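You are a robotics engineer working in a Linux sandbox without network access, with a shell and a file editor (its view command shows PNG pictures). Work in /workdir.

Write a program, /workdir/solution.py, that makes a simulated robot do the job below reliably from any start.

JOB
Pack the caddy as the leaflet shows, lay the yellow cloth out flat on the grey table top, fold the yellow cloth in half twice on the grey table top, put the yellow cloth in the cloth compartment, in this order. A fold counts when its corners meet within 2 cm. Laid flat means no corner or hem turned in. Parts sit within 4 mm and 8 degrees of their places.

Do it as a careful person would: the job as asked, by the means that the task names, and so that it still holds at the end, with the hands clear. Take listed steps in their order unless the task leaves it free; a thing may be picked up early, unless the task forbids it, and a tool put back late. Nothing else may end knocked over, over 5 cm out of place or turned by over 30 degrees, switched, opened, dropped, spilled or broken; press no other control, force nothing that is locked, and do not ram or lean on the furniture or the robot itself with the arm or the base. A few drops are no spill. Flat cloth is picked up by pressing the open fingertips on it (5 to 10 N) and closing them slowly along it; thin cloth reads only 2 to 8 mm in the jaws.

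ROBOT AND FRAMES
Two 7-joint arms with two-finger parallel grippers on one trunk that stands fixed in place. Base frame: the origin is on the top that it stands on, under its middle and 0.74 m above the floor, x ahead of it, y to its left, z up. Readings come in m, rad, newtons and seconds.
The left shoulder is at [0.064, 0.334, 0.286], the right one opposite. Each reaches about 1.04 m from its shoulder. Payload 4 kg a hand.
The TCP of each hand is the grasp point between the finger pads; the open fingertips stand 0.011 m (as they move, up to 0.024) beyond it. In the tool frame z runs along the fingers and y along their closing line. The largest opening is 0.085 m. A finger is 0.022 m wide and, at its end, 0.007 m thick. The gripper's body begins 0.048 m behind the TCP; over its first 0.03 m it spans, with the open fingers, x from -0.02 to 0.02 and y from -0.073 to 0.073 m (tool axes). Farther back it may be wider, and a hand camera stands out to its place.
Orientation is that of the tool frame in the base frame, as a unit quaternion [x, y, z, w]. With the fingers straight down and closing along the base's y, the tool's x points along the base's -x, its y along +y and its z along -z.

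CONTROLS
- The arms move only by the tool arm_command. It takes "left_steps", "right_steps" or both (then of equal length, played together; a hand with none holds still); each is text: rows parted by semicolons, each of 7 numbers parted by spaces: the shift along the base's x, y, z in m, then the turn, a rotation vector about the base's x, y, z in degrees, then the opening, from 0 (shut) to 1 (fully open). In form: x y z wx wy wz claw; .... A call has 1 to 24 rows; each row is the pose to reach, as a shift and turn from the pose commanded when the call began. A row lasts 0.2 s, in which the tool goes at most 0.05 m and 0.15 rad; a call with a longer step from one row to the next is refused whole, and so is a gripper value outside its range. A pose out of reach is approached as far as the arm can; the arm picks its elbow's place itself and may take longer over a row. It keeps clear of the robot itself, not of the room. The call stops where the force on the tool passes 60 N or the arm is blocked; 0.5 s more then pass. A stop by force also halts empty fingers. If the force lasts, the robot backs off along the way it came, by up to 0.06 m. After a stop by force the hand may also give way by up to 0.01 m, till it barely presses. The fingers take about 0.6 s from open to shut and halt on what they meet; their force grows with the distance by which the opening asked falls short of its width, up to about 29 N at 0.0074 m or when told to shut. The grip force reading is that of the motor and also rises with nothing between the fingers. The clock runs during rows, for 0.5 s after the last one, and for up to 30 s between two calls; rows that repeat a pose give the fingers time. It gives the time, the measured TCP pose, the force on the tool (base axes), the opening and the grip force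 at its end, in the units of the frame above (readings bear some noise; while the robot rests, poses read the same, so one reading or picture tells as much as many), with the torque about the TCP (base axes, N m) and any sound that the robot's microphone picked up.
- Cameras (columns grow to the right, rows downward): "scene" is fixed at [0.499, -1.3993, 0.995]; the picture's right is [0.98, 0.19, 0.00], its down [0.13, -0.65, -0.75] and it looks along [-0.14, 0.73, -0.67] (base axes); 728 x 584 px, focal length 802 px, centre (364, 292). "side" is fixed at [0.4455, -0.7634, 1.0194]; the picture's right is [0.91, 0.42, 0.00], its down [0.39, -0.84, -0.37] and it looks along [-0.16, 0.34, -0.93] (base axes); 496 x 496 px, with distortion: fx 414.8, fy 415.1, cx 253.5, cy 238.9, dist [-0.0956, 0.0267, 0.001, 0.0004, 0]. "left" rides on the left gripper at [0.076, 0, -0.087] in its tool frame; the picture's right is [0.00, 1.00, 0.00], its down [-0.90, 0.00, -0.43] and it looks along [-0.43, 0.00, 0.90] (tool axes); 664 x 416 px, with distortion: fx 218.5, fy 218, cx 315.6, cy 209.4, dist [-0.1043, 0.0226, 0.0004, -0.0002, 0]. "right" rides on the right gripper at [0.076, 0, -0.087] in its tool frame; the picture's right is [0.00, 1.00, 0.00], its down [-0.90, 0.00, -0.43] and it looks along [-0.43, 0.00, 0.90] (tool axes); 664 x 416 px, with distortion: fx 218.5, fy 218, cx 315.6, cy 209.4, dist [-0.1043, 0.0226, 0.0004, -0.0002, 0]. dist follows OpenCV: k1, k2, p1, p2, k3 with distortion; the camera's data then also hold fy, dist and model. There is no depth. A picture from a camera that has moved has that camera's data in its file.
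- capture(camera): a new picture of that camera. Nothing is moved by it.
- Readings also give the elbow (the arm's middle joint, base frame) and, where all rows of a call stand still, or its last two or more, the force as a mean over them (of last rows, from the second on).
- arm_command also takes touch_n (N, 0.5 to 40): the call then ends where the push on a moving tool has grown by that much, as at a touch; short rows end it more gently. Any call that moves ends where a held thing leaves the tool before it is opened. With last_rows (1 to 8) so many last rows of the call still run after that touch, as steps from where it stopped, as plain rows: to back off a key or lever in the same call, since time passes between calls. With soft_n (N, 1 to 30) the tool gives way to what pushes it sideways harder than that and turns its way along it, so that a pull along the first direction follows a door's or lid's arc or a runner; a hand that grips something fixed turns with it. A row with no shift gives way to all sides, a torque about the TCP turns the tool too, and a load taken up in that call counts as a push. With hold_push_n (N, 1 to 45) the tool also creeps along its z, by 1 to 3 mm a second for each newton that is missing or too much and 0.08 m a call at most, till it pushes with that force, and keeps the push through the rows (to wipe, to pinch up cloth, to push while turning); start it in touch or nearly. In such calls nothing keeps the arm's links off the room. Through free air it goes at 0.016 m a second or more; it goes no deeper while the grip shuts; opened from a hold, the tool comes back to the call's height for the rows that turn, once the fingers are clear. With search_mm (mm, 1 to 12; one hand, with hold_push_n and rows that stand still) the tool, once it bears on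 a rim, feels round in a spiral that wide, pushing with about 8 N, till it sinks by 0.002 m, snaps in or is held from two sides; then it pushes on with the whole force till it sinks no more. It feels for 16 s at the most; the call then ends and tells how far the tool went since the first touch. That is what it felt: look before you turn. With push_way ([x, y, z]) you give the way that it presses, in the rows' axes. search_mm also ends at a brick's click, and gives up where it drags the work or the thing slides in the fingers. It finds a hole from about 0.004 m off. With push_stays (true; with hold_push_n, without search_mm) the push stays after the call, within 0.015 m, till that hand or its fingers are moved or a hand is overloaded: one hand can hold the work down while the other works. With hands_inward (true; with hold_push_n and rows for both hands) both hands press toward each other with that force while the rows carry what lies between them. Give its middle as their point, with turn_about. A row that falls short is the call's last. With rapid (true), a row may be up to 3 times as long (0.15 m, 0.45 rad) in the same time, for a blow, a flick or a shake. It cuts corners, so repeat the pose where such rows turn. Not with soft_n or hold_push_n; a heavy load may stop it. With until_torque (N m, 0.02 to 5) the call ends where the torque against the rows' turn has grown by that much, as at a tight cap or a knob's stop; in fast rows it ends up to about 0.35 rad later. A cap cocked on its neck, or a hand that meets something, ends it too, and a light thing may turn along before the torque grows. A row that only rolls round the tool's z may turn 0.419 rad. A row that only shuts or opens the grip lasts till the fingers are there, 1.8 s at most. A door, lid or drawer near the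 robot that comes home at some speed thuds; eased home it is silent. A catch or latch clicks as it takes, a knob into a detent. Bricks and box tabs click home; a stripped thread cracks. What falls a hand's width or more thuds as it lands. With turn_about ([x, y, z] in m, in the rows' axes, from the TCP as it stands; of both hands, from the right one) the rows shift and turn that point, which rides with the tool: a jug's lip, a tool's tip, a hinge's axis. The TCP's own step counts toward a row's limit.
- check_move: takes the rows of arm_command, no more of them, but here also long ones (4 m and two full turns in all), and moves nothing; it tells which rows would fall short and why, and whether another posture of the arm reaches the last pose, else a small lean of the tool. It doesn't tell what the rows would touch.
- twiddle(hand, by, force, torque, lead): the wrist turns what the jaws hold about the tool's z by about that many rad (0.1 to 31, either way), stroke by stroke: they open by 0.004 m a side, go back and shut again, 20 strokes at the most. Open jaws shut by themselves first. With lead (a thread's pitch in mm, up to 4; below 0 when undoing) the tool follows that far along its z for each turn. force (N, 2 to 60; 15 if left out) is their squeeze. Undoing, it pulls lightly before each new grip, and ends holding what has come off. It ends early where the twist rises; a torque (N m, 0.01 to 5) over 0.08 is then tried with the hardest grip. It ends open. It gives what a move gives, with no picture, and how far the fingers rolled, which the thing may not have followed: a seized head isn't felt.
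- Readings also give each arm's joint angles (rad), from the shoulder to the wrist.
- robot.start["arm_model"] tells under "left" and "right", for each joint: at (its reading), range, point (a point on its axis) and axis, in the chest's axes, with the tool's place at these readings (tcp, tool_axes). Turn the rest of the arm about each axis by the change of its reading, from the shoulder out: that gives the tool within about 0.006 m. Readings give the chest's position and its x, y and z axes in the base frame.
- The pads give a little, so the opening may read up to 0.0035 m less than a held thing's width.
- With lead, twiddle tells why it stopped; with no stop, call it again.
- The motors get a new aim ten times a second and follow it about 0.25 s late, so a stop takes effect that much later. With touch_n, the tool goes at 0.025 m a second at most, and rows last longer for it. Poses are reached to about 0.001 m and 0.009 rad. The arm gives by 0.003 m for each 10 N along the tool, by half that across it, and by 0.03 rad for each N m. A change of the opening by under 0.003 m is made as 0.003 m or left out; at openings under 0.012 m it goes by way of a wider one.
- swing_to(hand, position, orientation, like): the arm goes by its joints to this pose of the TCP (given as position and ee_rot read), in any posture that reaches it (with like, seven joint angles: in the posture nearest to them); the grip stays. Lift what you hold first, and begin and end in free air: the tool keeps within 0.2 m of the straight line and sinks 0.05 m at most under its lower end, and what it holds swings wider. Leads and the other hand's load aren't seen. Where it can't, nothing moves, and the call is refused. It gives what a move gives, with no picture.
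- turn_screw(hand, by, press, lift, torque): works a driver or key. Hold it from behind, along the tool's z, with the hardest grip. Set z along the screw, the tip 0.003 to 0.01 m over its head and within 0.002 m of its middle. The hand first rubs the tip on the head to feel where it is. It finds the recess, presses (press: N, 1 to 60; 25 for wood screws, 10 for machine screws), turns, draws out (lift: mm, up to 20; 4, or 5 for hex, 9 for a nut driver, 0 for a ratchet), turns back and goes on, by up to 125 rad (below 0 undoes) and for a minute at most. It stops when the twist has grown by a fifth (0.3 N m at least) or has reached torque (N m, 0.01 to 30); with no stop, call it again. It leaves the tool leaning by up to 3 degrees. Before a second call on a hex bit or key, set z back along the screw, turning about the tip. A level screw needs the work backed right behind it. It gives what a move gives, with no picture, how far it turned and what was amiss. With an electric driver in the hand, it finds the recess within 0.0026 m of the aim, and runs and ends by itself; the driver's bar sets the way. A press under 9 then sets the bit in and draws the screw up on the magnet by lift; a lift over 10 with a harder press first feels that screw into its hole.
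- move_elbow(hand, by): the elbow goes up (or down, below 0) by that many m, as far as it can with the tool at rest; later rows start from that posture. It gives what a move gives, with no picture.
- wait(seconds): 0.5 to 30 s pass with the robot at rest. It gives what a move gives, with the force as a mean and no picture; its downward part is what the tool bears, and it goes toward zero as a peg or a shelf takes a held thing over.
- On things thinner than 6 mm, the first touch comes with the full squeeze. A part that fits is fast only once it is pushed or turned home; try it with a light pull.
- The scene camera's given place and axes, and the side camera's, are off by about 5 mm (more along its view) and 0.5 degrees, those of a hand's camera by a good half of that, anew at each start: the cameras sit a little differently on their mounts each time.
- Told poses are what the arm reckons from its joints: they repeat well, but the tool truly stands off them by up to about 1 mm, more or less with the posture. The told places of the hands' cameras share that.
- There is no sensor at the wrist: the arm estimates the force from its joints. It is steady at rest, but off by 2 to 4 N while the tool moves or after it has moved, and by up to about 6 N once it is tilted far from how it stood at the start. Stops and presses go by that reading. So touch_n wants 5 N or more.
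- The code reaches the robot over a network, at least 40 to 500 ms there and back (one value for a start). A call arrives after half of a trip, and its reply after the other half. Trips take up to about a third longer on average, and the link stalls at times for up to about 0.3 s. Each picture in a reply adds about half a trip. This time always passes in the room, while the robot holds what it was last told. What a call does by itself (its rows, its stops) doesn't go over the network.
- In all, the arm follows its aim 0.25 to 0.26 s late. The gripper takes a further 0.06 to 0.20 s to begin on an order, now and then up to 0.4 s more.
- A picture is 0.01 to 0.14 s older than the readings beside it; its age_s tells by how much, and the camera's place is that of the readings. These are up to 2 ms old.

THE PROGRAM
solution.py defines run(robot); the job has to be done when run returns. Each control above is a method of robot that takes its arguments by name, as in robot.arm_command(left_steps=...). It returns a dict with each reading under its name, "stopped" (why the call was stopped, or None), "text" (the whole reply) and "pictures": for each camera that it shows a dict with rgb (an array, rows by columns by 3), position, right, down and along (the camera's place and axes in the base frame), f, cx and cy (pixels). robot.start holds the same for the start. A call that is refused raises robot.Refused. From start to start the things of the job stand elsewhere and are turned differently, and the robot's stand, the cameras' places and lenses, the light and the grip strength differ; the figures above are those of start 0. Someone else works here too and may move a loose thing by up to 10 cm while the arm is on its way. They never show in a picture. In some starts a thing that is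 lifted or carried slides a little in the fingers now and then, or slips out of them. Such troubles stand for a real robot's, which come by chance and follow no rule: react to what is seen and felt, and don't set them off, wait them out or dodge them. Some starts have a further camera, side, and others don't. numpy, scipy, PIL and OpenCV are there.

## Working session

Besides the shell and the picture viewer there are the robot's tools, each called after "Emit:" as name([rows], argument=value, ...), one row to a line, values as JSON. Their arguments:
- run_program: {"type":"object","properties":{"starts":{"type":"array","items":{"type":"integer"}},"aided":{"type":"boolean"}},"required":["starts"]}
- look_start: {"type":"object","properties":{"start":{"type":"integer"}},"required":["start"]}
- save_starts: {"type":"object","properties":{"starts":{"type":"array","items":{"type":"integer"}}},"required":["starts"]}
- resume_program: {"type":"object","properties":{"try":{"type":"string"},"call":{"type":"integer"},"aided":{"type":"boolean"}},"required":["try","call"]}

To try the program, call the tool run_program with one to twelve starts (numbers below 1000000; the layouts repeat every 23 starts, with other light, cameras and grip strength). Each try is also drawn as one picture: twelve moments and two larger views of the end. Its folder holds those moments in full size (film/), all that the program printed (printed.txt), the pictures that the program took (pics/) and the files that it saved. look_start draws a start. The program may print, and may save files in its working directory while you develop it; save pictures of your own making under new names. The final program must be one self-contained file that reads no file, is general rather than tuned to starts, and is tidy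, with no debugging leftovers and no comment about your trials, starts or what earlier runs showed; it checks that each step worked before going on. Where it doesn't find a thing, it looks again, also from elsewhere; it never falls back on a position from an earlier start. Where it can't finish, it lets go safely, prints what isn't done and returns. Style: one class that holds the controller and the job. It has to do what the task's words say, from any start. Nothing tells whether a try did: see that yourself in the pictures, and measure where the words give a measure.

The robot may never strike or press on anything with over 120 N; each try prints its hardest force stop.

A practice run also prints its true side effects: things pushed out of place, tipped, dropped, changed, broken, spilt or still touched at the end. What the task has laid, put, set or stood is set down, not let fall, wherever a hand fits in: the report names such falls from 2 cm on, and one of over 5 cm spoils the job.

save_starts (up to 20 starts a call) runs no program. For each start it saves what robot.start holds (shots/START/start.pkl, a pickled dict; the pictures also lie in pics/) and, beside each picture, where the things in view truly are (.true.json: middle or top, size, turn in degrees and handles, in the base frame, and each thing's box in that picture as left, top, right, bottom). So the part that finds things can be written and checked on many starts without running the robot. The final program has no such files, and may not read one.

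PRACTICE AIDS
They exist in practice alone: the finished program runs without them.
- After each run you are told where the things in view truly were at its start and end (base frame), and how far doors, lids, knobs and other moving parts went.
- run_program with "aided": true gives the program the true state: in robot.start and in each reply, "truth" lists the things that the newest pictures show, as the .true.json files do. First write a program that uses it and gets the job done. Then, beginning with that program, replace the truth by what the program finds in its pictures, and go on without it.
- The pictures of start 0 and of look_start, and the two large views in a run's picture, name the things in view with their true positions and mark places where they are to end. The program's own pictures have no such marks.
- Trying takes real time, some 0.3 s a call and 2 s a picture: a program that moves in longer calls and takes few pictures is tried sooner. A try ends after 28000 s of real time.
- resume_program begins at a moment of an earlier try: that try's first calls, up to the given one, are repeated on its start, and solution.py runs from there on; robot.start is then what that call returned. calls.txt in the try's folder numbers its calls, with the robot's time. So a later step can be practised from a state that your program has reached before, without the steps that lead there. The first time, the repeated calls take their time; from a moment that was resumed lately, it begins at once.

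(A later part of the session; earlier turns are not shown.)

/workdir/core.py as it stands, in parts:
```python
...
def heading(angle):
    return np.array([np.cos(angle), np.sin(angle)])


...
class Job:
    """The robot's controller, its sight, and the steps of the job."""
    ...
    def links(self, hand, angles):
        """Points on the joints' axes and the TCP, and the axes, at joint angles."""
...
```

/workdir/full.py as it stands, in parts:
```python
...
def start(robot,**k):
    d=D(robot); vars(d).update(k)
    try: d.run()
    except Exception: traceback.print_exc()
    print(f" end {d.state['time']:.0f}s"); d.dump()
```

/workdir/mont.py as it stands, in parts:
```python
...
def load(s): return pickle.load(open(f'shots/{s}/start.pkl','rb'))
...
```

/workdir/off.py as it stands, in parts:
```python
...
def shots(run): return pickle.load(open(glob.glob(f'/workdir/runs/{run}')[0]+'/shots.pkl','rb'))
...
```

```bash
cd /workdir && cat t23.py | head -12; python3 t23.py 062/33 leaflet | cut -c1-150 | head -20; grep -n "force\|blocked" runs/062_start33/log.txt | cut -c1-260 | head; echo; python3 t23.py 062/29 "optics caddy" | cut -c1-150 | head; python3 t23.py 062/35 "optics caddy" | cut -c1-150 | head -8
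```

```text
import pickle,sys,numpy as np
def hist(run,name,lo=0,hi=999):
    last=None
    for i,s in enumerate(pickle.load(open(f'runs/{run}/shots.pkl','rb'))):
        t=[a for a in s['truth'] or [] if a['name']==name]
        if t and lo<=s['n']<=hi:
            t=t[0]; cur=(np.round(t['centre'],3).tolist(),t.get('size'),t.get('yaw'))
            if last is None or np.abs(np.subtract(cur[0],last[0])).max()>.0015: print(run,name,'shot',i,'call',s['n'],*cur); last=cur
if __name__=='__main__': hist(sys.argv[1].replace('/','_start'),sys.argv[2])
062_start33 leaflet shot 1 call 6 [0.571, -0.115, 0.133] [0.42, 0.193, 0.265] -42.0
062_start33 leaflet shot 53 call 359 [0.562, -0.089, 0.133] [0.42, 0.193, 0.265] -47.0
062_start33 leaflet shot 57 call 399 [0.564, -0.089, 0.133] [0.42, 0.193, 0.265] -47.0
062_start33 leaflet shot 59 call 432 [0.465, -0.039, 0.133] [0.42, 0.193, 0.265] -64.0
31:[29]  t=56 rt=7 r n=14 p=[0.4554, -0.5045, 0.0504] F=[-0.3, -1.1, -0.3] w=0.0408 g=36.7 q=[-0.9, 0.8, -0.8, 1.9, 0.8, 0.8, 1.8] ev=-0.24 stopped in row 14 (right hand): the force on the tool changed by as much as was asked; the commanded
47:[45]  t=79 rt=5 r n=14 p=[0.4979, -0.4588, 0.0519] F=[0.5, -0.9, 1.4] w=0.0404 g=37.1 q=[-0.6, 0.8, -0.5, 1.8, 0.5, 0.7, 0.7] ev=-0.15 stopped in row 14 (right hand): the force on the tool changed by as much as was asked; the commanded
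63:[61]  t=102 rt=4 r n=14 p=[0.408, -0.4711, 0.0801] F=[0.1, -1.0, 0.1] w=0.0276 g=36.3 q=[-0.6, 0.5, -0.3, 2.1, 0.2, 0.6, -0.4] ev=-0.15 stopped in row 8 (right hand): the force on the tool changed by as much as was asked; the commanded 
80:[78]  t=145 rt=4 r n=14 p=[0.4353, -0.4386, 0.0711] F=[0.0, -1.6, 0.4] w=0.022 g=37.0 q=[-0.7, 0.6, -0.5, 2.0, 0.5, 0.6, 0.7] ev=-0.17 stopped in row 10 (right hand): the force on the tool changed by as much as was asked; the commanded
97:[95]  t=186 rt=5 r n=14 p=[0.4694, -0.4021, 0.0777] F=[0.9, -1.3, -0.5] w=0.0283 g=37.0 q=[-0.6, 0.7, -0.5, 1.9, 0.5, 0.7, 0.8] ev=-0.14 stopped in row 14 (right hand): the force on the tool changed by as much as was asked; the commanded
113:[111]  t=211 rt=5 r n=14 p=[0.5065, -0.3629, 0.067] F=[-0.1, -1.1, -0.3] w=0.0341 g=37.2 q=[-0.3, 0.8, -0.5, 1.7, 0.6, 1.0, 0.4] ev=-0.05 stopped in row 14 (right hand): the force on the tool changed by as much as was asked; the commanded
129:[127]  t=237 rt=9 r n=14 p=[0.5432, -0.4103, 0.0556] F=[0.7, -1.1, 0.9] w=0.0393 g=34.3 q=[-0.3, 0.7, -0.2, 1.7, 0.2, 0.7, -0.2] ev=-0.06 stopped in row 14 (right hand): the force on the tool changed by as much as was asked; the commanded
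169:[161]  t=318 rt=12 l n=20 p=[0.2182, 0.1302, 0.3405] F=[-0.2, -3.7, -0.5] w=0.002 g=36.6 q=[0.8, -0.2, 0.2, 2.0, -0.2, 1.3, -1.9] ev=0.28 stopped in row 10 (right hand): the force on the tool changed by as much as was asked; the commanded
170:[161]  t=318 rt=12 r n=20 p=[0.2181, -0.1232, 0.3391] F=[-0.7, 3.2, -0.8] w=0.002 g=28.9 q=[0.8, -0.1, -0.1, 1.9, -0.0, 1.4, -1.0] ev=-0.24 stopped in row 10 (right hand): the force on the tool changed by as much as was asked; the commanded
206:[183]  t=374 rt=15 l n=18 p=[0.0894, -0.0366, 0.3386] F=[4.1, -2.1, -0.2] w=0.002 g=35.9 q=[1.4, 0.1, -0.1, 1.6, 0.0, 1.4, 0.4] ev=0.24 stopped in row 12 (right hand): the force on the tool changed by as much as was asked; the commanded

062_start29 optics caddy shot 0 call 4 [0.532, -0.46, 0.014] [0.316, 0.204, 0.028] -45.0
062_start29 optics caddy shot 28 call 97 [0.523, -0.471, 0.014] [0.316, 0.204, 0.028] -46.0
062_start29 optics caddy shot 78 call 220 [0.512, -0.479, 0.014] [0.316, 0.204, 0.028] -47.0
062_start35 optics caddy shot 0 call 4 [0.52, -0.439, 0.014] [0.316, 0.204, 0.028] -47.0
062_start35 optics caddy shot 13 call 48 [0.516, -0.436, 0.014] [0.316, 0.204, 0.028] -47.0
062_start35 optics caddy shot 21 call 81 [0.509, -0.437, 0.014] [0.316, 0.204, 0.028] -48.0
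```

```bash
cd /workdir && cat src/d_sight.py src/e_room.py
```

```text
    # ---- Cameras ----

    def look(self, camera="right"):
        return self.view_of(self.robot.capture(camera=camera)["pictures"][camera], camera)

    def view_of(self, picture, camera):
        """A picture with its camera's data as arrays."""
        view = {"rgb": np.asarray(picture["rgb"]), "camera": camera, "evidence": {},
                "origin": np.array(picture["position"], float),
                "axes": Rotation.from_matrix(
                    np.array([picture[key] for key in ("right", "down", "along")]).T).as_matrix(),
                "focal": np.array([picture["f"], picture.get("fy", picture["f"])]),
                "centre": np.array([picture["cx"], picture["cy"]]),
                "lens": np.array(picture.get("dist", [0] * 5), float)}
        view["free"] = self.past_fingers(view, camera)
        if camera not in self.grey:
            self.grey[camera] = self.table_grey(view)
        smooth = cv2.GaussianBlur(view["rgb"].astype(np.float32), (0, 0), 0.7)
        view["hsv"] = cv2.cvtColor(smooth / self.grey[camera], cv2.COLOR_RGB2HSV)
        return view

    def past_fingers(self, view, hand):
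        """The pixels of a hand's picture that its own gripper leaves free."""
        half, reach = self.width(hand) / 2, tip_reach(self.width(hand))
        sections = [(0.012, half - 0.001, half + 0.009, reach + 0.001),
                    (0.013, half - 0.001, half + 0.016, reach - 0.04),
                    (0.021, half * 0.6 - 0.008, half * 0.7 + 0.036, -0.045),
                    (0.032, -0.001, 0.075, -0.075)]
        turn = Rotation.from_quat(self.state[hand + "_ee_rot"])
        free = np.ones(view["rgb"].shape[:2], np.uint8)
        for side, pair in itertools.product((1, -1), zip(sections, sections[1:])):
            corners = [(sign * x, side * y, z) for x, *ys, z in pair for y in ys for sign in (1, -1)]
            pixels = self.project(view, self.state[hand + "_position"] + turn.apply(corners))
            cv2.fillConvexPoly(free, cv2.convexHull(pixels.astype(np.int32)), 0)
        free[int(0.83 * len(free)):] = 0
        return cv2.erode(free, np.ones((5, 5), np.uint8)).astype(np.float32)

    def table_grey(self, view):
        """The colour that the grey table has in a picture taken from above it."""
        height, width = view["free"].shape
        middle = view["rgb"][height // 8:height // 2, width // 5:-width // 5].reshape(-1, 3).astype(np.float32)
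        return np.median(middle[np.ptp(middle, axis=1) < 0.25 * middle.max(1)], 0)

    def evidence(self, view, colour):
        """For each pixel, from -1 to 1, how well it shows a colour; 0 where the gripper hides it."""
        if colour not in view["evidence"]:
            hue, saturation, value = cv2.split(view["hsv"])
            if colour == "dark":
                lead = np.minimum((0.6 - value) * 6, (0.4 - saturation) * 10)
            elif colour == "white":     # in its own shade, white is as grey as the table
                lead = np.minimum(np.maximum((value - 1.15) * 5, np.minimum((value - 0.7) * 4, 0) - 0.15),
                                  (0.25 - saturation) * 10)
            elif colour == "foam":
                lead = np.minimum(np.minimum(0.72 - value, value - 0.3), 0.2 - saturation) * 12
            else:
                wanted, tolerance, usual = COLOURS[colour]
                off = (hue - wanted + 180) % 360 - 180
                if wanted < 60:     # glare that fills the red channel turns warm colours yellower
                    off = np.where(view["rgb"][..., 0] > 245, off - np.clip(off, 0, 8), off)
                off = np.abs(off)
                lead = np.minimum((saturation / usual - 0.5) * 4, (1 - off / tolerance) * 4)
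                lead = np.minimum(lead, (value - 0.2) * 10)
            if colour == "glass":               # the lens may mirror a lamp
                lead = np.maximum(lead, np.minimum((value - 1.1) * 4, 0.2))
            if colour in ("green", "teal"):     # close the white lettering on the labels
                lead = cv2.morphologyEx(lead, cv2.MORPH_CLOSE, np.ones((7, 7), np.uint8))
            view["evidence"][colour] = np.clip(lead, -1, 1).astype(np.float32) * view["free"]
        return view["evidence"][colour]

    def eye(self, view):
        """Where a view was taken from, corrected for how the camera sits on its mount."""
        mount = self.mount.get(view["camera"], np.zeros(6))
        return (view["origin"] + view["axes"] @ mount[:3],
                view["axes"] @ Rotation.from_rotvec(mount[3:]).as_matrix())

    def project(self, view, points):
        origin, axes = self.eye(view)
        local = (np.asarray(points, float) - origin) @ axes
        depth = np.maximum(local[..., 2], 1e-6)
        x, y = np.clip(local[..., 0] / depth, -3, 3), np.clip(local[..., 1] / depth, -3, 3)
        k1, k2, p1, p2, k3 = view["lens"]
        r2 = x * x + y * y
        gain = 1 + r2 * (k1 + r2 * (k2 + r2 * k3))
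        bent = np.stack([x * gain + 2 * p1 * x * y + p2 * (r2 + 2 * x * x),
                         y * gain + p1 * (r2 + 2 * y * y) + 2 * p2 * x * y], -1)
        return bent * view["focal"] + view["centre"]

    def cast(self, view, pixels, height):
        """Where the rays through pixels meet a level plane."""
        origin, axes = self.eye(view)
        bent = (np.asarray(pixels, float).reshape(-1, 1, 2) - view["centre"]) / view["focal"]
        flat = cv2.undistortPointsIter(bent, np.eye(3), view["lens"], None, None,
                                       (cv2.TERM_CRITERIA_COUNT, 25, 0))[:, 0]
        rays = np.c_[flat, np.ones(len(flat))] @ axes.T
        return origin[:2] + rays[:, :2] * (height - origin[2]) / np.minimum(rays[:, 2:], -1e-3)

    def sample(self, view, image, points):
        """An image's values where a grid of points falls in it; zero outside."""
        pixels = self.project(view, points).astype(np.float32)
        return cv2.remap(image, pixels[..., 0], pixels[..., 1], cv2.INTER_LINEAR)

    def viewpoint(self, hand, target, height, yaw):
        """The pose from which a hand's camera has a spot on the table in the clear part of its picture."""
        place = np.asarray(target) + heading(yaw) * (0.076 - 0.14 * (height + 0.087))
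        return self.unwound(hand, [*place, height, yaw, 0, 0, 0 if self.held else OPEN])

    # ---- Leaflet and caddy ----

    def find_leaflet(self, views, near=None):
        """Place the leaflet by the lower and left edges of its face. Tells whether it was seen."""
        along = np.linspace(0.01, 0.4, 14)
        slope = np.linspace(0.01, 0.16, 10)

        def rim(inset):
            spots = np.r_[np.c_[along, np.full(14, inset)], np.c_[np.full(10, inset), slope]]
            rise = np.maximum(spots[:, 1], 0)
            return np.c_[spots[:, 0], spots[:, 1] - rise * (1 - np.sin(LEAFLET_LEAN)),
                         rise * np.cos(LEAFLET_LEAN)]

        spots = np.r_[rim(0.007), rim(-0.007)]
        signs = np.repeat((1, -1), len(spots) // 2) / len(spots)

        def score(frames):
            axes = heading(frames[:, 2]).T[:, None]
            flat = frames[:, None, :2] + spots[:, :1] * axes + spots[:, 1:2] * axes[..., ::-1] * (-1, 1)
            points = np.dstack([flat, np.broadcast_to(spots[:, 2], flat.shape[:2])])
            return sum(self.sample(view, self.evidence(view, "paper"), points) @ signs for view in views)

        if near is None:
            shifts = np.array(list(itertools.product(np.arange(-0.5, 0.2, 0.008), np.arange(0.06, 0.36, 0.008))))
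            corners = placed(np.array([*self.caddy[:2], WALL[0] - np.pi / 2]), shifts)
            frames = [level(corners, WALL[0] - np.pi / 2 + turn) for turn in np.arange(-0.3, 0.31, 0.04)]
            near = np.concatenate(frames)[np.concatenate([score(group) for group in frames]).argmax()]
        frame, value = climb(lambda trial: score(trial[None])[0], near, (0.004, 0.004, 0.02), 2)
        if value > 0.3:
            self.leaflet = frame
        return value > 0.3

    def room_distance(self, points):
        """How far points are from the leaning leaflet and from the wall behind it."""
        edge = heading(self.leaflet[2])
        offset, height = points[..., :2] - self.leaflet[:2], points[..., 2]
        along, back = offset @ edge, offset @ across(edge)
        beyond = np.stack([
            np.maximum(-along, along - LEAFLET_SIZE[0]),
            np.maximum(height * np.sin(LEAFLET_LEAN) - back * np.cos(LEAFLET_LEAN),
                       back - LEAFLET_SIZE[1]),
            height - LEAFLET_SIZE[2]], -1)
        return np.minimum(from_box(beyond) - 0.005, WALL[1] - points[..., :2] @ heading(WALL[0]))

    def in_caddy(self, points):
        """Points on the table in the caddy's own axes."""
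        axis = heading(self.caddy[2])
        return (points - self.caddy[:2]) @ np.c_[axis, across(axis)]

    def seat(self, name, frame=None):
        """Where a part's foot is once it is packed."""
        return level(placed(self.caddy if frame is None else frame, PARTS[name].hole[:2]), CADDY_FLOOR)

    def parts_over_caddy(self, held, frame=None):
        return [*held, *((name, self.seat(name, frame), UP) for name in self.packed)]

    def match_caddy(self, view, held, middle, reach, yaws, cell):
        """The caddy's frame that best fits the blue and the foam in a picture, and the share that fits."""
        half = int(0.21 / cell)
        span = np.arange(-half - int(reach / cell), half + int(reach / cell) + 1) * cell
        grid = np.dstack(np.meshgrid(span, span, indexing="ij"))
        shown = 1 - self.covered(view, self.parts_over_caddy(held))
        *maps, visible = (self.sample(view, image * shown, level(grid + middle, FOAM_TOP)) for image in (
            self.evidence(view, "blue"), self.evidence(view, "foam"), view["free"]))
        window = grid[len(span) // 2 - half:len(span) // 2 + half + 1,
                      len(span) // 2 - half:len(span) // 2 + half + 1]
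        best = (-np.inf, None)
        for yaw in yaws:
            local = window @ np.c_[heading(yaw), across(heading(yaw))]
            beyond = (np.abs(local) - CADDY_SIZE[:2] / 2).max(-1)
            foam = (beyond < -0.004) & (local[..., 0] > FOAM_FROM)
            holes = np.any([np.linalg.norm(local - part.hole[:2], axis=-1) < part.hole[2]
                            for part in PARTS.values()], 0)
            ring = (beyond > 0) & (beyond < 0.02)
            patterns = [1.0 * ((beyond < 0) & ~foam) - ring - (foam & ~holes),
                        1.0 * (foam & ~holes) - 0.5 * (foam & holes)]
            weight = np.abs(patterns).sum(0)
            blue, grey, seen = (cv2.matchTemplate(image, pattern.astype(np.float32), cv2.TM_CCORR)
                                for image, pattern in zip((*maps, visible), (*patterns, weight)))
            fit = (blue + grey) / (seen + 0.1 * weight.sum())
            if fit.max() > best[0]:
                shift = (np.array(np.unravel_index(fit.argmax(), fit.shape)) - len(fit) // 2) * cell
                best = fit.max(), np.array([*(middle + shift), yaw])
        return best[1], best[0]

    def find_caddy(self, view, held=()):
        """The caddy's frame to a few mm, or None: first where it stood, then all over the picture."""
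        frame, share = self.caddy, 0
        if frame is not None:
            frame, share = self.match_caddy(view, held, frame[:2], 0.012, frame[2] + np.arange(-2, 3) * 0.02, 0.002)
        if share < 0.55:
            middle = self.cast(view, view["centre"], 0)[0] if self.caddy is None else self.caddy[:2]
            rough, _ = self.match_caddy(view, held, middle, 0.3, np.radians(np.arange(0, 360, 5)), 0.006)
            frame, share = self.match_caddy(view, held, rough[:2], 0.012, rough[2] + np.arange(-3, 4) * 0.02, 0.002)
        return frame if share > 0.4 else None

    def hole_rims(self, view, frame, reach, hidden):
        """Pixels on the rims of the empty holes, with each one's hole."""
        image = cv2.GaussianBlur(np.log(view["rgb"].astype(np.float32) + 12), (0, 0), 0.7)
        offsets = np.arange(-reach, reach, 0.0002)
        found = []
        for name, part in PARTS.items():
            if name in self.packed:
                continue
            rays = circle(36)[:, None] * (part.hole[2] + offsets)[:, None]
            points = level(placed(frame, part.hole[:2] + rays), FOAM_TOP)
            slopes = np.linalg.norm(
                ndimage.gaussian_filter1d(self.sample(view, image, points), 2, 1, order=1), axis=2)
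            seen = self.sample(view, view["free"] * (1 - hidden), points).min(1) > 0.99
            for ray, slope in zip(points[seen], slopes[seen]):
                before, here, after = slope[:-2], slope[1:-1], slope[2:]
                peaks = np.flatnonzero((here > before) & (here >= after) & (here > 0.45 * slope.max()))
                if len(peaks):
                    k = peaks[-1]
                    share = 0.5 * (before[k] - after[k]) / (before[k] - 2 * here[k] + after[k])
                    found.append([*self.project(view, ray[k + 1] + share * (ray[1] - ray[0])), *part.hole])
        return np.reshape(found, (-1, 5))

    def rim_errors(self, view, frame, rims):
        spots = self.cast(view, rims[:, :2], FOAM_TOP)
        return np.linalg.norm(spots - placed(frame, rims[:, 2:4]), axis=1) - rims[:, 4]

    def gauge_caddy(self, view, held=(), tolerance=0.0006):
        """The caddy's frame from the rims of its empty holes, and those rims; None if they don't show."""
        frame = rough = self.find_caddy(view, held)
        if frame is None:
            return None, None
        hidden = self.covered(view, self.parts_over_caddy(held, frame))
        for reach in (0.004, 0.0014 + tolerance):
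            rims = self.hole_rims(view, frame, reach, hidden)
            if len(rims) < 14:
                return None, None
            frame = optimize.least_squares(
                lambda trial: np.r_[self.rim_errors(view, trial, rims), (trial - rough) * (0.05, 0.05, 0.02)],
                frame, loss="soft_l1", f_scale=tolerance / 2, x_scale=(1, 1, 10)).x
        sharp = np.abs(self.rim_errors(view, frame, rims)) < tolerance
        return (frame, rims[sharp]) if sharp.mean() > 0.6 else (None, None)

    def calibrate(self, views):
        """Find how the right camera sits on its mount from views of the holes from several sides."""
        def errors(values):
            self.mount["right"] = values[3:]
            return np.concatenate([self.rim_errors(view, values[:3], rims) for view, rims in sightings]
                                  + [values[3:] * np.repeat((0.7, 0.45), 3)])

        for tolerance in (0.004, 0.0012, 0.0006):
            sightings = [(view, self.gauge_caddy(view, tolerance=tolerance)[1]) for view in views]
            sightings = [(view, rims) for view, rims in sightings if rims is not None]
            if len(sightings) < 3:
                return False
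            values = optimize.least_squares(errors, np.r_[self.caddy, self.mount["right"]], x_scale="jac").x
            self.caddy, spread = values[:3], np.median(np.abs(errors(values)))
        return spread < 0.0004
```

```bash
cd /workdir && grep -v "changed by as much" runs/062_start33/log.txt | grep -i "stopped\|N;" | cut -c1-330 | head -5; awk -F'[][]' '$2>=404 && $2<=432' runs/062_start33/log.txt | sed 's/ rt=[0-9]*//; s/ q=.*ev=/ ev=/; s/ g=[0-9.]*//' | cut -c1-150 | grep -v "^\[[0-9]*\] *t=[0-9]* r " | head -32
```

```text
[425]  t=936 rt=23 l n=12 p=[0.2925, 0.0929, 0.0486] F=[-1.1, -1.6, 1.1] w=0.002 g=29.2 q=[0.8, 0.5, -0.0, 2.2, -0.0, 0.4, 0.8] ev=0.29 stopped in row 12 (left hand): the force on the tool passed its limit at 60 N (the readings are from
[425]  t=936 rt=23 r n=12 p=[0.1169, 0.1053, 0.0381] F=[-0.9, -1.4, -0.1] w=0.002 g=25.4 q=[-1.3, -0.8, -2.4, 2.0, -0.9, 0.7, 1.0] ev=-0.06 stopped in row 12 (left hand): the force on the tool passed its limit at 60 N (the readings are from
[426]  t=937 rt=9 l n=3 p=[0.2847, 0.1035, 0.0491] F=[-4.6, -3.0, 5.1] w=0.002 g=28.8 q=[0.7, 0.5, -0.0, 2.3, 0.0, 0.3, 0.8] ev=0.29 stopped in row 3 (left hand): the force on the tool passed its limit at 92 N (the readings are from 
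[426]  t=937 rt=9 r n=3 p=[0.1168, 0.123, 0.0317] F=[1.1, -1.6, 0.7] w=0.002 g=26.8 q=[-1.3, -0.8, -2.5, 1.9, -0.9, 0.6, 1.0] ev=-0.05 stopped in row 3 (left hand): the force on the tool passed its limit at 92 N (the readings are from 
[404]  t=882 l n=4 p=[0.3287, -0.1115, 0.0272] F=[0.1, 0.1, -0.5] w=0.0 ev=0.24 
[405]  t=884 l n=2 p=[0.329, -0.1122, 0.0249] F=[-0.1, 1.6, 5.6] w=0.0 ev=0.24 
[406]  t=887 l n=12 p=[0.3586, -0.142, 0.0124] F=[-1.3, 1.6, 8.1] w=0.0855 ev=0.24 
[407]  t=888 l n=3 p=[0.3596, -0.1414, 0.1072] F=[-0.2, 0.0, -0.1] w=0.0852 ev=0.25 
[408]  t=891 l n=12 p=[0.2986, 0.166, 0.3601] F=[0.0, -1.1, -0.6] w=0.0852 ev=0.28 
[410] swing t=897 r n=1 p=[0.2162, 0.0055, 0.3405] F=[0.6, -1.7, 0.5] w=0.0848 ev=-0.13 
[411] cap 58 right S18 ([[0.369, 0.127, 0.002], [0.09, 0.123, 0.009], [0.094, -0.155, 0.001], [0.34, -0.131, 0.004]], 0.96)
[412]  t=903 l n=21 p=[0.2989, 0.1657, 0.36] F=[0.2, -0.8, -1.0] w=0.0852 ev=0.28 
[413]  t=907 l n=20 p=[0.3525, 0.1036, 0.1101] F=[0.9, 0.0, 1.0] w=0.0364 ev=0.24 
[414]  t=909 l n=4 p=[0.3518, 0.1026, 0.0282] F=[0.9, -0.9, 1.1] w=0.0364 ev=0.20 
[415]  t=910 l n=2 p=[0.3526, 0.103, 0.0259] F=[0.2, -0.3, 2.6] w=0.0364 ev=0.20 
[416]  t=912 l n=9 p=[0.3542, 0.0846, 0.0269] F=[-0.5, 2.2, 7.8] w=0.002 ev=0.19 
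[417]  t=914 l n=2 p=[0.3532, 0.0839, 0.0279] F=[0.2, 0.6, 0.7] w=0.002 ev=0.19 
[418]  t=917 l n=15 p=[0.2465, 0.0689, 0.3385] F=[-0.3, 0.4, -0.5] w=0.002 ev=0.28 
[419]  t=921 l n=14 p=[0.2979, -0.0477, 0.3387] F=[-0.7, 1.1, 0.9] w=0.002 ev=0.25 
[420]  t=923 l n=15 p=[0.3055, -0.048, 0.3382] F=[-2.9, 0.7, 0.6] w=0.002 ev=0.25 stopped in row 8 (right hand): the force on the tool changed by as m
[421]  t=924 l n=1 p=[0.3022, -0.0478, 0.3396] F=[0.4, -0.1, 0.7] w=0.002 ev=0.25 
[422]  t=925 l n=1 p=[0.3024, -0.048, 0.3382] F=[-0.5, 0.1, 1.2] w=0.002 ev=0.25 
[423]  t=928 l n=7 p=[0.3023, -0.2315, 0.34] F=[-0.4, -0.7, 0.3] w=0.002 ev=0.17 
[424]  t=932 l n=13 p=[0.3024, -0.0571, 0.1725] F=[-1.2, 0.4, 0.6] w=0.002 ev=0.23 
[425]  t=936 l n=12 p=[0.2925, 0.0929, 0.0486] F=[-1.1, -1.6, 1.1] w=0.002 ev=0.29 stopped in row 12 (left hand): the force on the tool passed its lim
[426]  t=937 l n=3 p=[0.2847, 0.1035, 0.0491] F=[-4.6, -3.0, 5.1] w=0.002 ev=0.29 stopped in row 3 (left hand): the force on the tool passed its limit
[427]  t=939 l n=3 p=[0.2771, 0.1009, 0.0502] F=[-15.9, -8.8, 3.6] w=0.0387 ev=0.29 
[428]  t=940 l n=2 p=[0.2866, 0.1042, 0.1082] F=[0.2, -0.4, -0.1] w=0.04 ev=0.29 
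[429]  t=943 l n=8 p=[0.2991, 0.1657, 0.3595] F=[0.2, -0.7, -0.2] w=0.04 ev=0.28 
[431] swing t=951 r n=1 p=[0.1987, -0.0141, 0.3403] F=[0.4, -0.7, 0.2] w=0.0852 ev=-0.15 
[432] cap 59 right S19 ([[0.277, 0.079, 0.018], [0.32, -0.076, 0.001], [0.043, -0.06, 0.005], [0.092, 0.136, 0.007]], 0.74)
```

```bash
cd /workdir && cat > t33.py <<'E'
import pickle,sys,numpy as np,types
from core import *
S=pickle.load(open('shots/10/start.pkl','rb')); j=Job(types.SimpleNamespace(start=S))
for h,q in (('left',[0.8, 0.5, -0.0, 2.2, -0.0, 0.4, 0.8]),('right',[-1.3, -0.8, -2.4, 2.0, -0.9, 0.7, 1.0])):
    P,A=j.links(h,np.array(q)); P=P+S['chest position']; print(h); print(np.c_[P,P[:,:2]@heading(np.pi/4)].round(3)[3:])
E
python3 t33.py; cat t24.py | head -5; python3 t24.py 3 062/33:52,53,58,59 >/dev/null; python3 - <<'E'
import cv2
a=cv2.imread('/workdir/v/a.png'); print(a.shape); cv2.imwrite('/workdir/v/a.png',cv2.resize(a,None,fx=.6,fy=.6))
E
```

```text
left
[[0.204 0.189 0.655 0.278]
 [0.262 0.121 0.467 0.271]
 [0.293 0.088 0.371 0.27 ]
 [0.298 0.083 0.204 0.269]
 [0.302 0.079 0.062 0.269]]
right
[[-0.037 -0.041  0.576 -0.055]
 [ 0.071  0.029  0.412  0.071]
 [ 0.129  0.064  0.331  0.137]
 [ 0.126  0.067  0.163  0.136]
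 [ 0.123  0.069  0.021  0.136]]
import pickle,sys,cv2,numpy as np
T=[]
for a in sys.argv[2:]:
    r,ix=a.split(':'); S=pickle.load(open('runs/'+r.replace('/','_start')+'/shots.pkl','rb'))
    for i in ix.split(','):
(552, 1320, 3)
```

View /workdir/v/a.png

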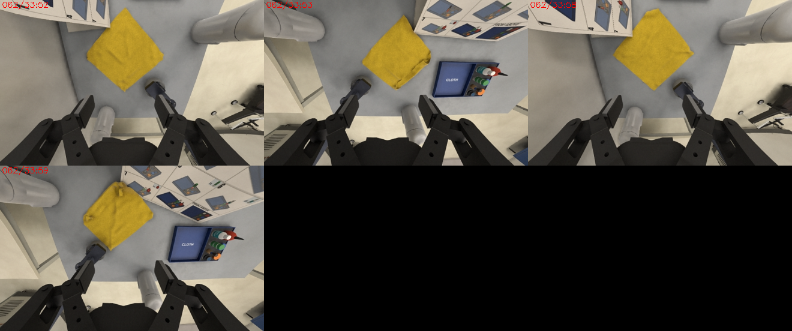

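```bash
cd /workdir && python3 pv.py 062/26,062/28 'K|S10|S11' right,left,scene 330 4 .14 && python3 - <<'E'
import pickle
for r in ('26','28'):
    for s in pickle.load(open(f'/workdir/runs/062_start{r}/shots.pkl','rb')):
        if s['tag'] in('S8','S9','S10','S11','K'): print(r,s['tag'],s['cam'],s['n'],end='; ')
E
awk -F'[][]' '$2>=284 && $2<=308' runs/062_start26/log.txt | sed 's/ rt=[0-9]*//; s/ q=.*ev=/ ev=/; s/ g=[0-9.]*//' | cut -c1-130 | grep -v " l n="
```

```text
26 S8 right 273; 26 S9 right 282; 26 K left 290; 26 K right 291; 26 K scene 292; 26 S10 right 307; 26 S11 right 310; 28 S8 right 275; 28 S9 right 304; 28 S10 right 314; 28 K left 322; 28 K right 323; 28 K scene 324; 28 S11 right 337; [284]  t=542 r n=8 p=[0.2767, -0.0073, 0.1093] F=[-0.4, 1.9, 0.3] w=0.0829 ev=-0.00 
[285]  t=544 r n=4 p=[0.2766, -0.0062, 0.0142] F=[0.6, 1.1, 0.4] w=0.0829 ev=0.07 
[286]  t=545 r n=2 p=[0.2772, -0.0061, 0.0115] F=[0.3, -0.4, 6.4] w=0.084 ev=0.08 
[287]  t=555 r n=23 p=[0.2779, -0.006, 0.0242] F=[1.9, -1.1, 9.1] w=0.0067 ev=0.06 
[288]  t=556 r n=2 p=[0.2764, -0.0066, 0.0246] F=[0.3, 1.7, -0.2] w=0.0039 ev=0.07 
[289]  t=558 r n=5 p=[0.2506, -0.0366, 0.0839] F=[0.0, 0.9, 0.9] w=0.0039 ev=-0.00 
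[290] cap 58 left K ([[0.263, -0.024, 0.067], [0.258, -0.029, 0.052], [0.265, -0.017, 0.093], [0.263, -0.023, 0.08]], 0.15)
[291] cap 59 right K ([[0.263, -0.024, 0.067], [0.258, -0.029, 0.052], [0.265, -0.017, 0.093], [0.263, -0.022, 0.08]], 0.15)
[292] cap 60 scene K ([[0.263, -0.024, 0.067], [0.259, -0.028, 0.052], [0.265, -0.017, 0.093], [0.263, -0.022, 0.08]], 0.15)
[293]  t=562 r n=16 p=[0.3299, -0.2333, 0.2434] F=[0.5, 1.2, -1.1] w=0.0039 ev=-0.18 
[294]  t=566 r n=15 p=[0.4946, -0.5209, 0.2439] F=[0.5, 1.8, -1.1] w=0.0039 ev=-0.09 
[295]  t=570 r n=16 p=[0.4736, -0.352, 0.0398] F=[0.6, -0.2, 0.2] w=0.0039 ev=0.01 
[296]  t=571 r n=3 p=[0.4735, -0.3516, 0.0398] F=[0.6, 0.1, -1.3] w=0.0241 ev=0.01 
[297]  t=572 r n=2 p=[0.474, -0.3518, 0.1101] F=[0.1, 0.4, -1.2] w=0.0241 ev=-0.02 
[299]  t=577 r n=14 p=[0.4802, -0.3972, 0.1103] F=[0.7, 2.6, -1.1] w=0.0 ev=0.03 
[300]  t=578 r n=4 p=[0.4794, -0.3972, 0.0335] F=[0.3, 0.9, -0.2] w=0.0 ev=0.05 
[301]  t=580 r n=2 p=[0.4796, -0.3972, 0.0326] F=[-0.9, 1.4, 7.1] w=0.0 ev=0.05 
[302]  t=583 r n=10 p=[0.4756, -0.3618, 0.0252] F=[0.8, 1.3, 3.8] w=0.0711 ev=0.06 
[303]  t=584 r n=2 p=[0.4744, -0.3618, 0.1076] F=[0.3, 0.9, -1.7] w=0.0703 ev=0.03 
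[305]  t=587 r n=8 p=[0.4705, -0.4289, 0.3405] F=[-0.9, 1.0, 0.1] w=0.0832 ev=-0.08 
[306] swing t=589 r n=1 p=[0.4707, -0.4287, 0.34] F=[1.0, 1.4, 0.0] w=0.0832 ev=-0.13 
[307] cap 61 right S10 ([[0.471, -0.306, 0.007], [0.488, -0.312, 0.008], [0.454, -0.295, 0.036], [0.451, -0.316, 0.007]], 0.24)
```

View /workdir/v/a.png

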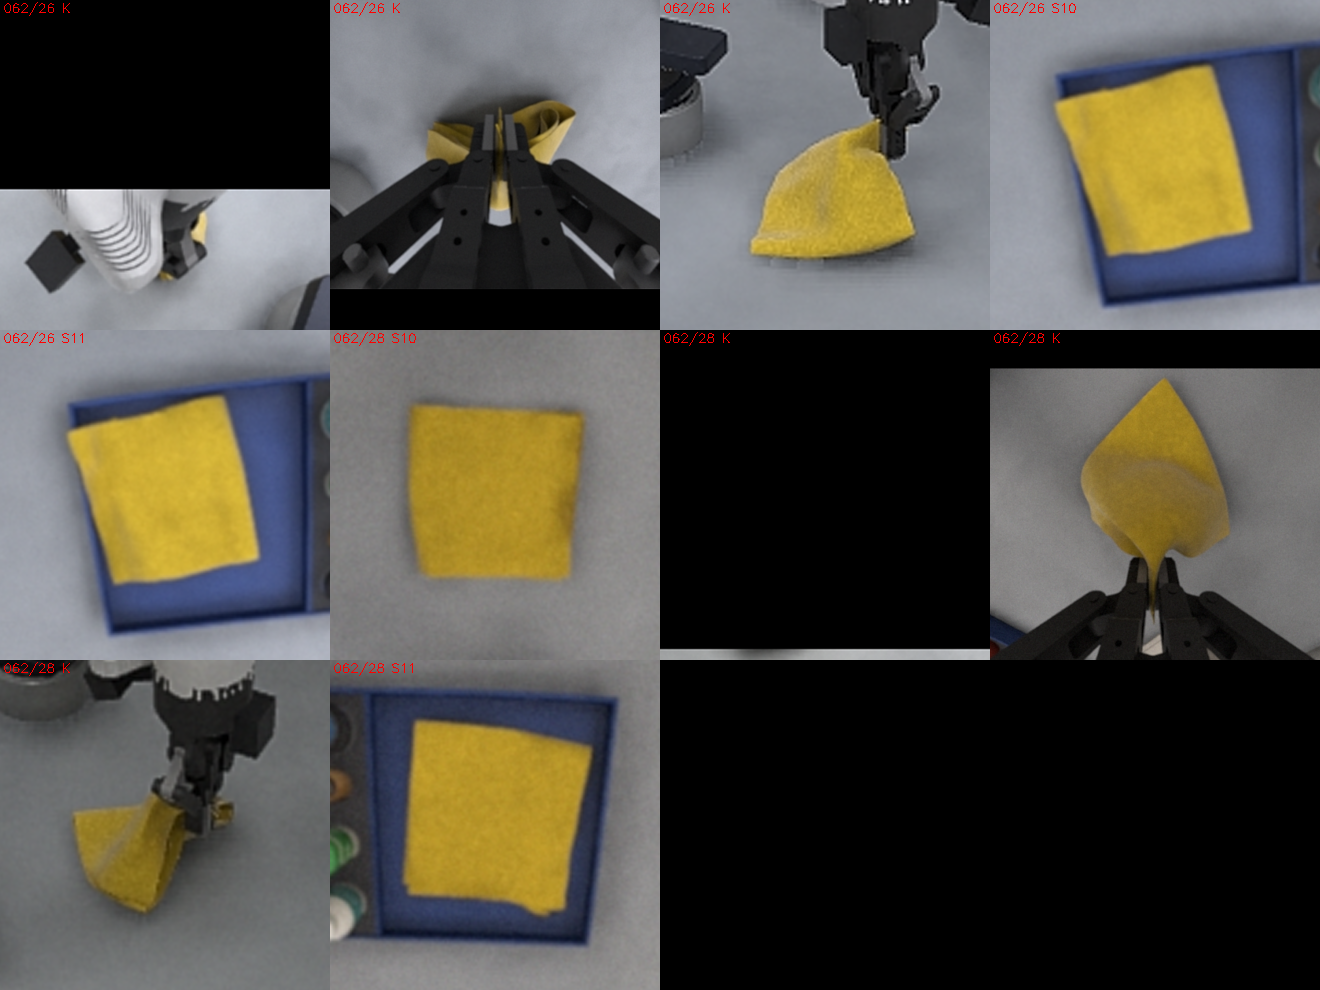

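```bash
cd /workdir && for r in 050 051 052 053 054 055 056 057 058 059 060 061; do echo "$r $(cat runs/${r}_*/printed.txt | cut -c1-130 | head -3 | tr '\n' '~' | cut -c1-250)"; done; cat q.bak queue.txt | cut -c1-260 | tail -12; sed -n 123,140p lab.py | cut -c1-220
```

```text
050 S0 a0.97 worth 0.004 margin 0.022 [0.03 1.  ] [0.2, 0.0]~ flat [[-141, 138, 6], [142, 130, 1], [144, -136, 3], [-140, -144, 4]] tips  [40.0, 85.2]~ pinched [[-111, 135, 0], [139, 130, 1], [140, -144, 5], [-114, -126, 13]] tips [[-118, 131, 4], [-114,
051 EXP 1~S0 a0.27 margin 0.019 [0.15 0.   0.   0.  ]~ flat [[82, 19, 1], [90, -9, 1], [94, 7, 8], [90, 8, 4]] tips  [60.4, 85.2]~
052 EXP 2~S0 a0.27 margin 0.012 [0.15 0.   0.   0.  ]~ flat [[82, 19, 1], [90, -9, 1], [94, 7, 8], [90, 8, 4]] tips  [60.4, 85.2]~
053 EXP 3~S0 a0.27 margin 0.002 [0.3 0.  0.  0. ]~ flat [[72, -44, 1], [58, -69, 1], [72, -61, 8], [70, -58, 4]] tips  [60.4, 85.2]~
054 EXP 4~S0 a0.27 margin 0.032 [0.15 0.   0.   0.  ]~ flat [[82, 19, 1], [90, -9, 1], [94, 7, 8], [90, 8, 4]] tips  [60.4, 85.2]~
055 EXP 5~S0 a0.27 margin 0.015 [0.45 0.   0.   0.  ]~ flat [[72, -44, 1], [58, -69, 1], [72, -61, 8], [70, -58, 4]] tips  [60.4, 85.2]~
056 EXP abc~S0 a0.24  start [[-20, -4, 17], [-16, -17, 7], [-2, -7, 32], [-12, -17, 21]] tips  [60.4, 85.2]~m 0.05 a [[-5, -2, 9], [2, -18, 7], [11, -17, 13], [4, -21, 10]] tips  [60.4, 70.3]~
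057 EXP bac~S0 a0.24  start [[-20, -4, 17], [-16, -17, 7], [-2, -7, 32], [-12, -17, 21]] tips  [60.4, 85.2]~m 0.004 b [[-16, -9, 9], [-11, -24, 7], [-2, -30, 13], [-7, -32, 10]] tips  [60.4, 74.8]~
058 EXP A~S0 a0.97 worth 0.008 margin 0.019 slide [ 0.03  -0.02  -0.075] 0.012 4s~ before [[-141, 138, 6], [142, 130, 1], [144, -136, 3], [-140, -144, 4]] tips  [40.0, 85.2]~
059 EXP B~S0 a0.97 worth 0.003 margin 0.007 slide [ 0.03  -0.031 -0.129] 0.01 3s~ before [[141, -138, 6], [-142, -130, 1], [-144, 136, 3], [140, 144, 4]] tips  [40.0, 85.2]~
060 EXP C~S0 a0.97 worth 0.005 margin 0.010 slide [ 0.01  -0.041  0.021] 0.011 4s~ before [[141, -138, 6], [-142, -130, 1], [-144, 136, 3], [140, 144, 4]] tips  [40.0, 85.2]~
061 EXP D~S0 a0.97 worth -0.000 margin 0.009 slide [ 0.03  -0.031  0.02 ] 0.009 3s~ before [[141, -138, 6], [-142, -130, 1], [-144, 136, 3], [140, 144, 4]] tips  [40.0, 85.2]~
0.025 0.0 0.05
def stow(d,o):
    fr=frame_of(o); K=d.own().mean(0); fr=np.roll(fr,-np.linalg.norm(fr-K,axis=1).argmin(),0)
    d.ref=placed(d.caddy,BAY_MIDDLE); d.f=heading(d.caddy[2]); d.stow(fr); o,v=see(d,'bay'); d.trace('end'); print(np.round(d.in_caddy(frame_of(o))*1000-BAY_MIDDLE*1000).tolist(),gap(d))
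def carry(d,fr,grip,roll=0,keys=((.17,.18),(.13,.125),(.045,.035),(0,.01)),diag=True,top=.22,wipe=0,stop=False):
    middle=fr.mean(0); start=grip.point+grip.slide; out=unit(fr[0]-middle) if diag else -grip.closing
    bay=placed(d.caddy,BAY_MIDDLE); plans=[]; d.LEVEL=2; n=len(keys); low=start-out*.04
    for q in range(4):
        ahead=heading(d.caddy[2]+np.pi/4*diag+q*np.pi/2); turned=(angle_of(ahead)-angle_of(out)+np.pi)%(2*np.pi)-np.pi
        end=placed(np.r_[bay,turned],start-middle); mid=start-out*((start-middle)@out)
        K=[(grip.point,0,0),(start-out*.005,0,.025),(low,0,.06),(mid,0,.12),(mid,0,top)]
        K+=[(mid+(end-keys[0][0]*ahead-mid)*s,turned*s,top) for s in np.linspace(0,1,9)[1:]]
        K+=[(end-b*ahead,turned,h+CADDY_FLOOR) for b,h in keys]
        w,m,p=d.plan_hands({'right':np.array([[*s,h] for s,_,h in K])},{'right':angle_of(across(grip.closing))+np.array([k[1] for k in K])},{'right':grip.opening})
        plans.append(dict(worth=w,margin=m,paths=p,forward=ahead))
    plan=max(plans,key=lambda p:p['worth']); P=plan['paths']['right']; print('margin',round(plan['margin'],3),np.round(np.hypot(*P[[0,4,-n,-1],4:6].T),2))
    p0=P[0].copy(); p0[4:6]-=roll*grip.closing; p0[:2]-=roll*grip.closing*.02
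    d.ref=middle; d.f=out; d.trace('flat')
    d.pinch({'right':p0},{'right':grip.slide}); print('g',d.state['right_grip_force'],end='')
```

```bash
cd /workdir && python3 - <<'E'
import pickle
for i,s in enumerate(pickle.load(open('/workdir/runs/062_start35/shots.pkl','rb'))):
    if s['tag'] in('S4','S5','S6','S7','S8'): print(i,s['tag'],s['cam'],s['n'],end='; ')
E
echo; awk -F'[][]' '$2>=216 && $2<=240' runs/062_start35/log.txt | sed 's/ rt=[0-9]*//; s/ q=.*ev=/ ev=/; s/ g=[0-9.]*//' | cut -c1-140 | head -30
```

```text
40 S4 right 210; 41 S5 right 221; 42 S6 right 232; 43 S6 right 234; 44 S6 right 236; 45 S7 right 247; 46 S8 right 263; 
[216]  t=411 l n=3 p=[0.205, -0.0241, 0.0116] F=[-0.9, -1.0, 4.6] w=0.0856 ev=0.18 
[217]  t=412 l n=3 p=[0.2041, -0.0227, 0.1079] F=[-1.0, -1.2, -1.5] w=0.0852 ev=0.21 
[218]  t=416 l n=13 p=[0.2993, 0.1663, 0.3598] F=[1.4, -1.2, -0.5] w=0.0848 ev=0.28 
[219]  t=419 r n=15 p=[0.1908, -0.0347, 0.3401] F=[-0.2, -1.4, 0.4] w=0.0852 ev=-0.17 
[220] swing t=421 r n=1 p=[0.1913, -0.035, 0.3401] F=[-0.9, -0.6, -0.5] w=0.0852 ev=-0.18 
[221] cap 41 right S5 ([[0.352, 0.095, 0.011], [0.305, -0.142, 0.001], [0.077, -0.167, 0.005], [0.079, 0.109, 0.016]], 0.94)
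[222]  t=425 r n=15 p=[0.3461, -0.3734, 0.3602] F=[-3.0, -1.1, -0.1] w=0.0852 ev=-0.22 
[223] swing t=428 r n=1 p=[0.3462, -0.3733, 0.3598] F=[-0.6, -1.8, -0.6] w=0.0852 ev=-0.21 
[224]  t=431 l n=11 p=[0.2896, -0.1195, 0.1102] F=[0.9, -1.6, -0.2] w=0.0 ev=0.24 
[225]  t=432 l n=4 p=[0.2902, -0.1188, 0.0278] F=[-0.5, -1.6, 1.0] w=0.0 ev=0.23 
[226]  t=433 l n=2 p=[0.2902, -0.1185, 0.0252] F=[-0.4, -1.8, 0.4] w=0.0 ev=0.23 
[227]  t=436 l n=12 p=[0.3185, -0.15, 0.0104] F=[1.0, -0.6, 3.1] w=0.0868 ev=0.23 
[228]  t=437 l n=3 p=[0.3191, -0.1496, 0.1096] F=[0.3, -2.8, 0.3] w=0.0856 ev=0.24 
[229]  t=440 l n=12 p=[0.2994, 0.1662, 0.3606] F=[-0.4, -1.4, -0.5] w=0.0856 ev=0.27 
[230]  t=444 r n=15 p=[0.1913, -0.0368, 0.3404] F=[-2.3, -0.5, 0.2] w=0.0852 ev=-0.17 
[231] swing t=446 r n=1 p=[0.1916, -0.0371, 0.3407] F=[-2.8, -1.4, 0.3] w=0.0852 ev=-0.18 
[232] cap 42 right S6 ([[0.297, 0.161, 0.145], [0.341, 0.154, 0.329], [0.312, 0.117, 0.178], [0.239, 0.086, 0.088]], 0.19)
[233]  t=450 r n=14 p=[0.2079, 0.0119, 0.34] F=[-2.7, -1.3, 0.4] w=0.0852 ev=-0.13 
[234] cap 43 right S6 ([[0.296, 0.161, 0.145], [0.341, 0.154, 0.329], [0.312, 0.118, 0.177], [0.242, 0.086, 0.088]], 0.19)
[235]  t=454 r n=15 p=[0.4592, -0.0115, 0.3391] F=[0.0, 0.4, -0.3] w=0.0852 ev=0.00 
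[236] cap 44 right S6 ([[0.297, 0.161, 0.145], [0.341, 0.154, 0.329], [0.312, 0.118, 0.178], [0.24, 0.086, 0.088]], 0.19)
[237]  t=466 r n=15 p=[0.3465, -0.3735, 0.3607] F=[-1.9, -1.3, -0.2] w=0.0852 ev=-0.21 
[238]  t=468 l n=9 p=[0.1597, 0.1201, 0.1098] F=[-0.1, -0.6, -0.8] w=0.04 ev=0.27 
[239]  t=469 l n=4 p=[0.1608, 0.1195, 0.0274] F=[-0.8, -2.9, -0.1] w=0.04 ev=0.24 
[240]  t=470 l n=2 p=[0.1608, 0.1202, 0.0242] F=[-0.9, -2.9, 3.5] w=0.04 ev=0.23 
```

```bash
cd /workdir && python3 t24.py 2 062/35:41,42,44,45 >/dev/null; python3 - <<'E'
import cv2,pickle
a=cv2.imread('/workdir/v/a.png'); cv2.imwrite('/workdir/v/a.png',a)
for s in pickle.load(open('/workdir/runs/062_start35/shots.pkl','rb'))[45:48]: print(s['tag'],[t['own_corners'] for t in s['truth'] if t['name']=='yellow cloth'])
E
awk -F'[][]' '$2>=338 && $2<=345' runs/045_start12/log.txt | sed 's/ rt=[0-9]*//; s/ q=.*ev=/ ev=/; s/ g=[0-9.]*//' | cut -c1-140 | head -9
```

```text
S7 [[[0.287, 0.167, 0.001], [0.365, 0.158, 0.001], [0.327, 0.143, 0.001], [0.229, 0.075, 0.001]]]
S8 [[[0.232, 0.11, 0.007], [0.245, -0.017, 0.007], [0.234, -0.05, 0.001], [0.128, 0.1, 0.001]]]
S9 [[[0.218, 0.042, 0.005], [0.256, -0.167, 0.003], [0.284, -0.172, 0.001], [0.182, 0.068, 0.001]]]
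[338]  t=718 l n=12 p=[0.1153, -0.0778, 0.1103] F=[-0.6, 1.5, -0.8] w=0.0 ev=0.13 
[339]  t=719 l n=4 p=[0.1155, -0.0778, 0.0302] F=[-0.2, 0.8, 0.3] w=0.0 ev=0.11 
[340]  t=720 l n=2 p=[0.115, -0.0766, 0.0275] F=[-0.6, 1.0, 4.5] w=0.0 ev=0.11 
[341]  t=723 l n=12 p=[0.0744, -0.0914, 0.013] F=[1.8, 2.3, 8.1] w=0.0868 ev=0.08 
[342]  t=724 l n=3 p=[0.0732, -0.0912, 0.1076] F=[-2.0, 0.4, -1.2] w=0.0856 ev=0.11 
[343]  t=728 l n=13 p=[0.2994, 0.1673, 0.3594] F=[-1.0, 1.5, 0.0] w=0.0856 ev=0.28 
[344]  t=731 r n=13 p=[0.2084, 0.012, 0.3404] F=[0.1, -0.3, 0.3] w=0.0853 ev=-0.13 
[345] cap 45 right S11 ([[0.315, 0.103, 0.185], [0.242, 0.155, 0.307], [0.303, 0.176, 0.144], [0.371, 0.152, 0.101]], 0.17)
```

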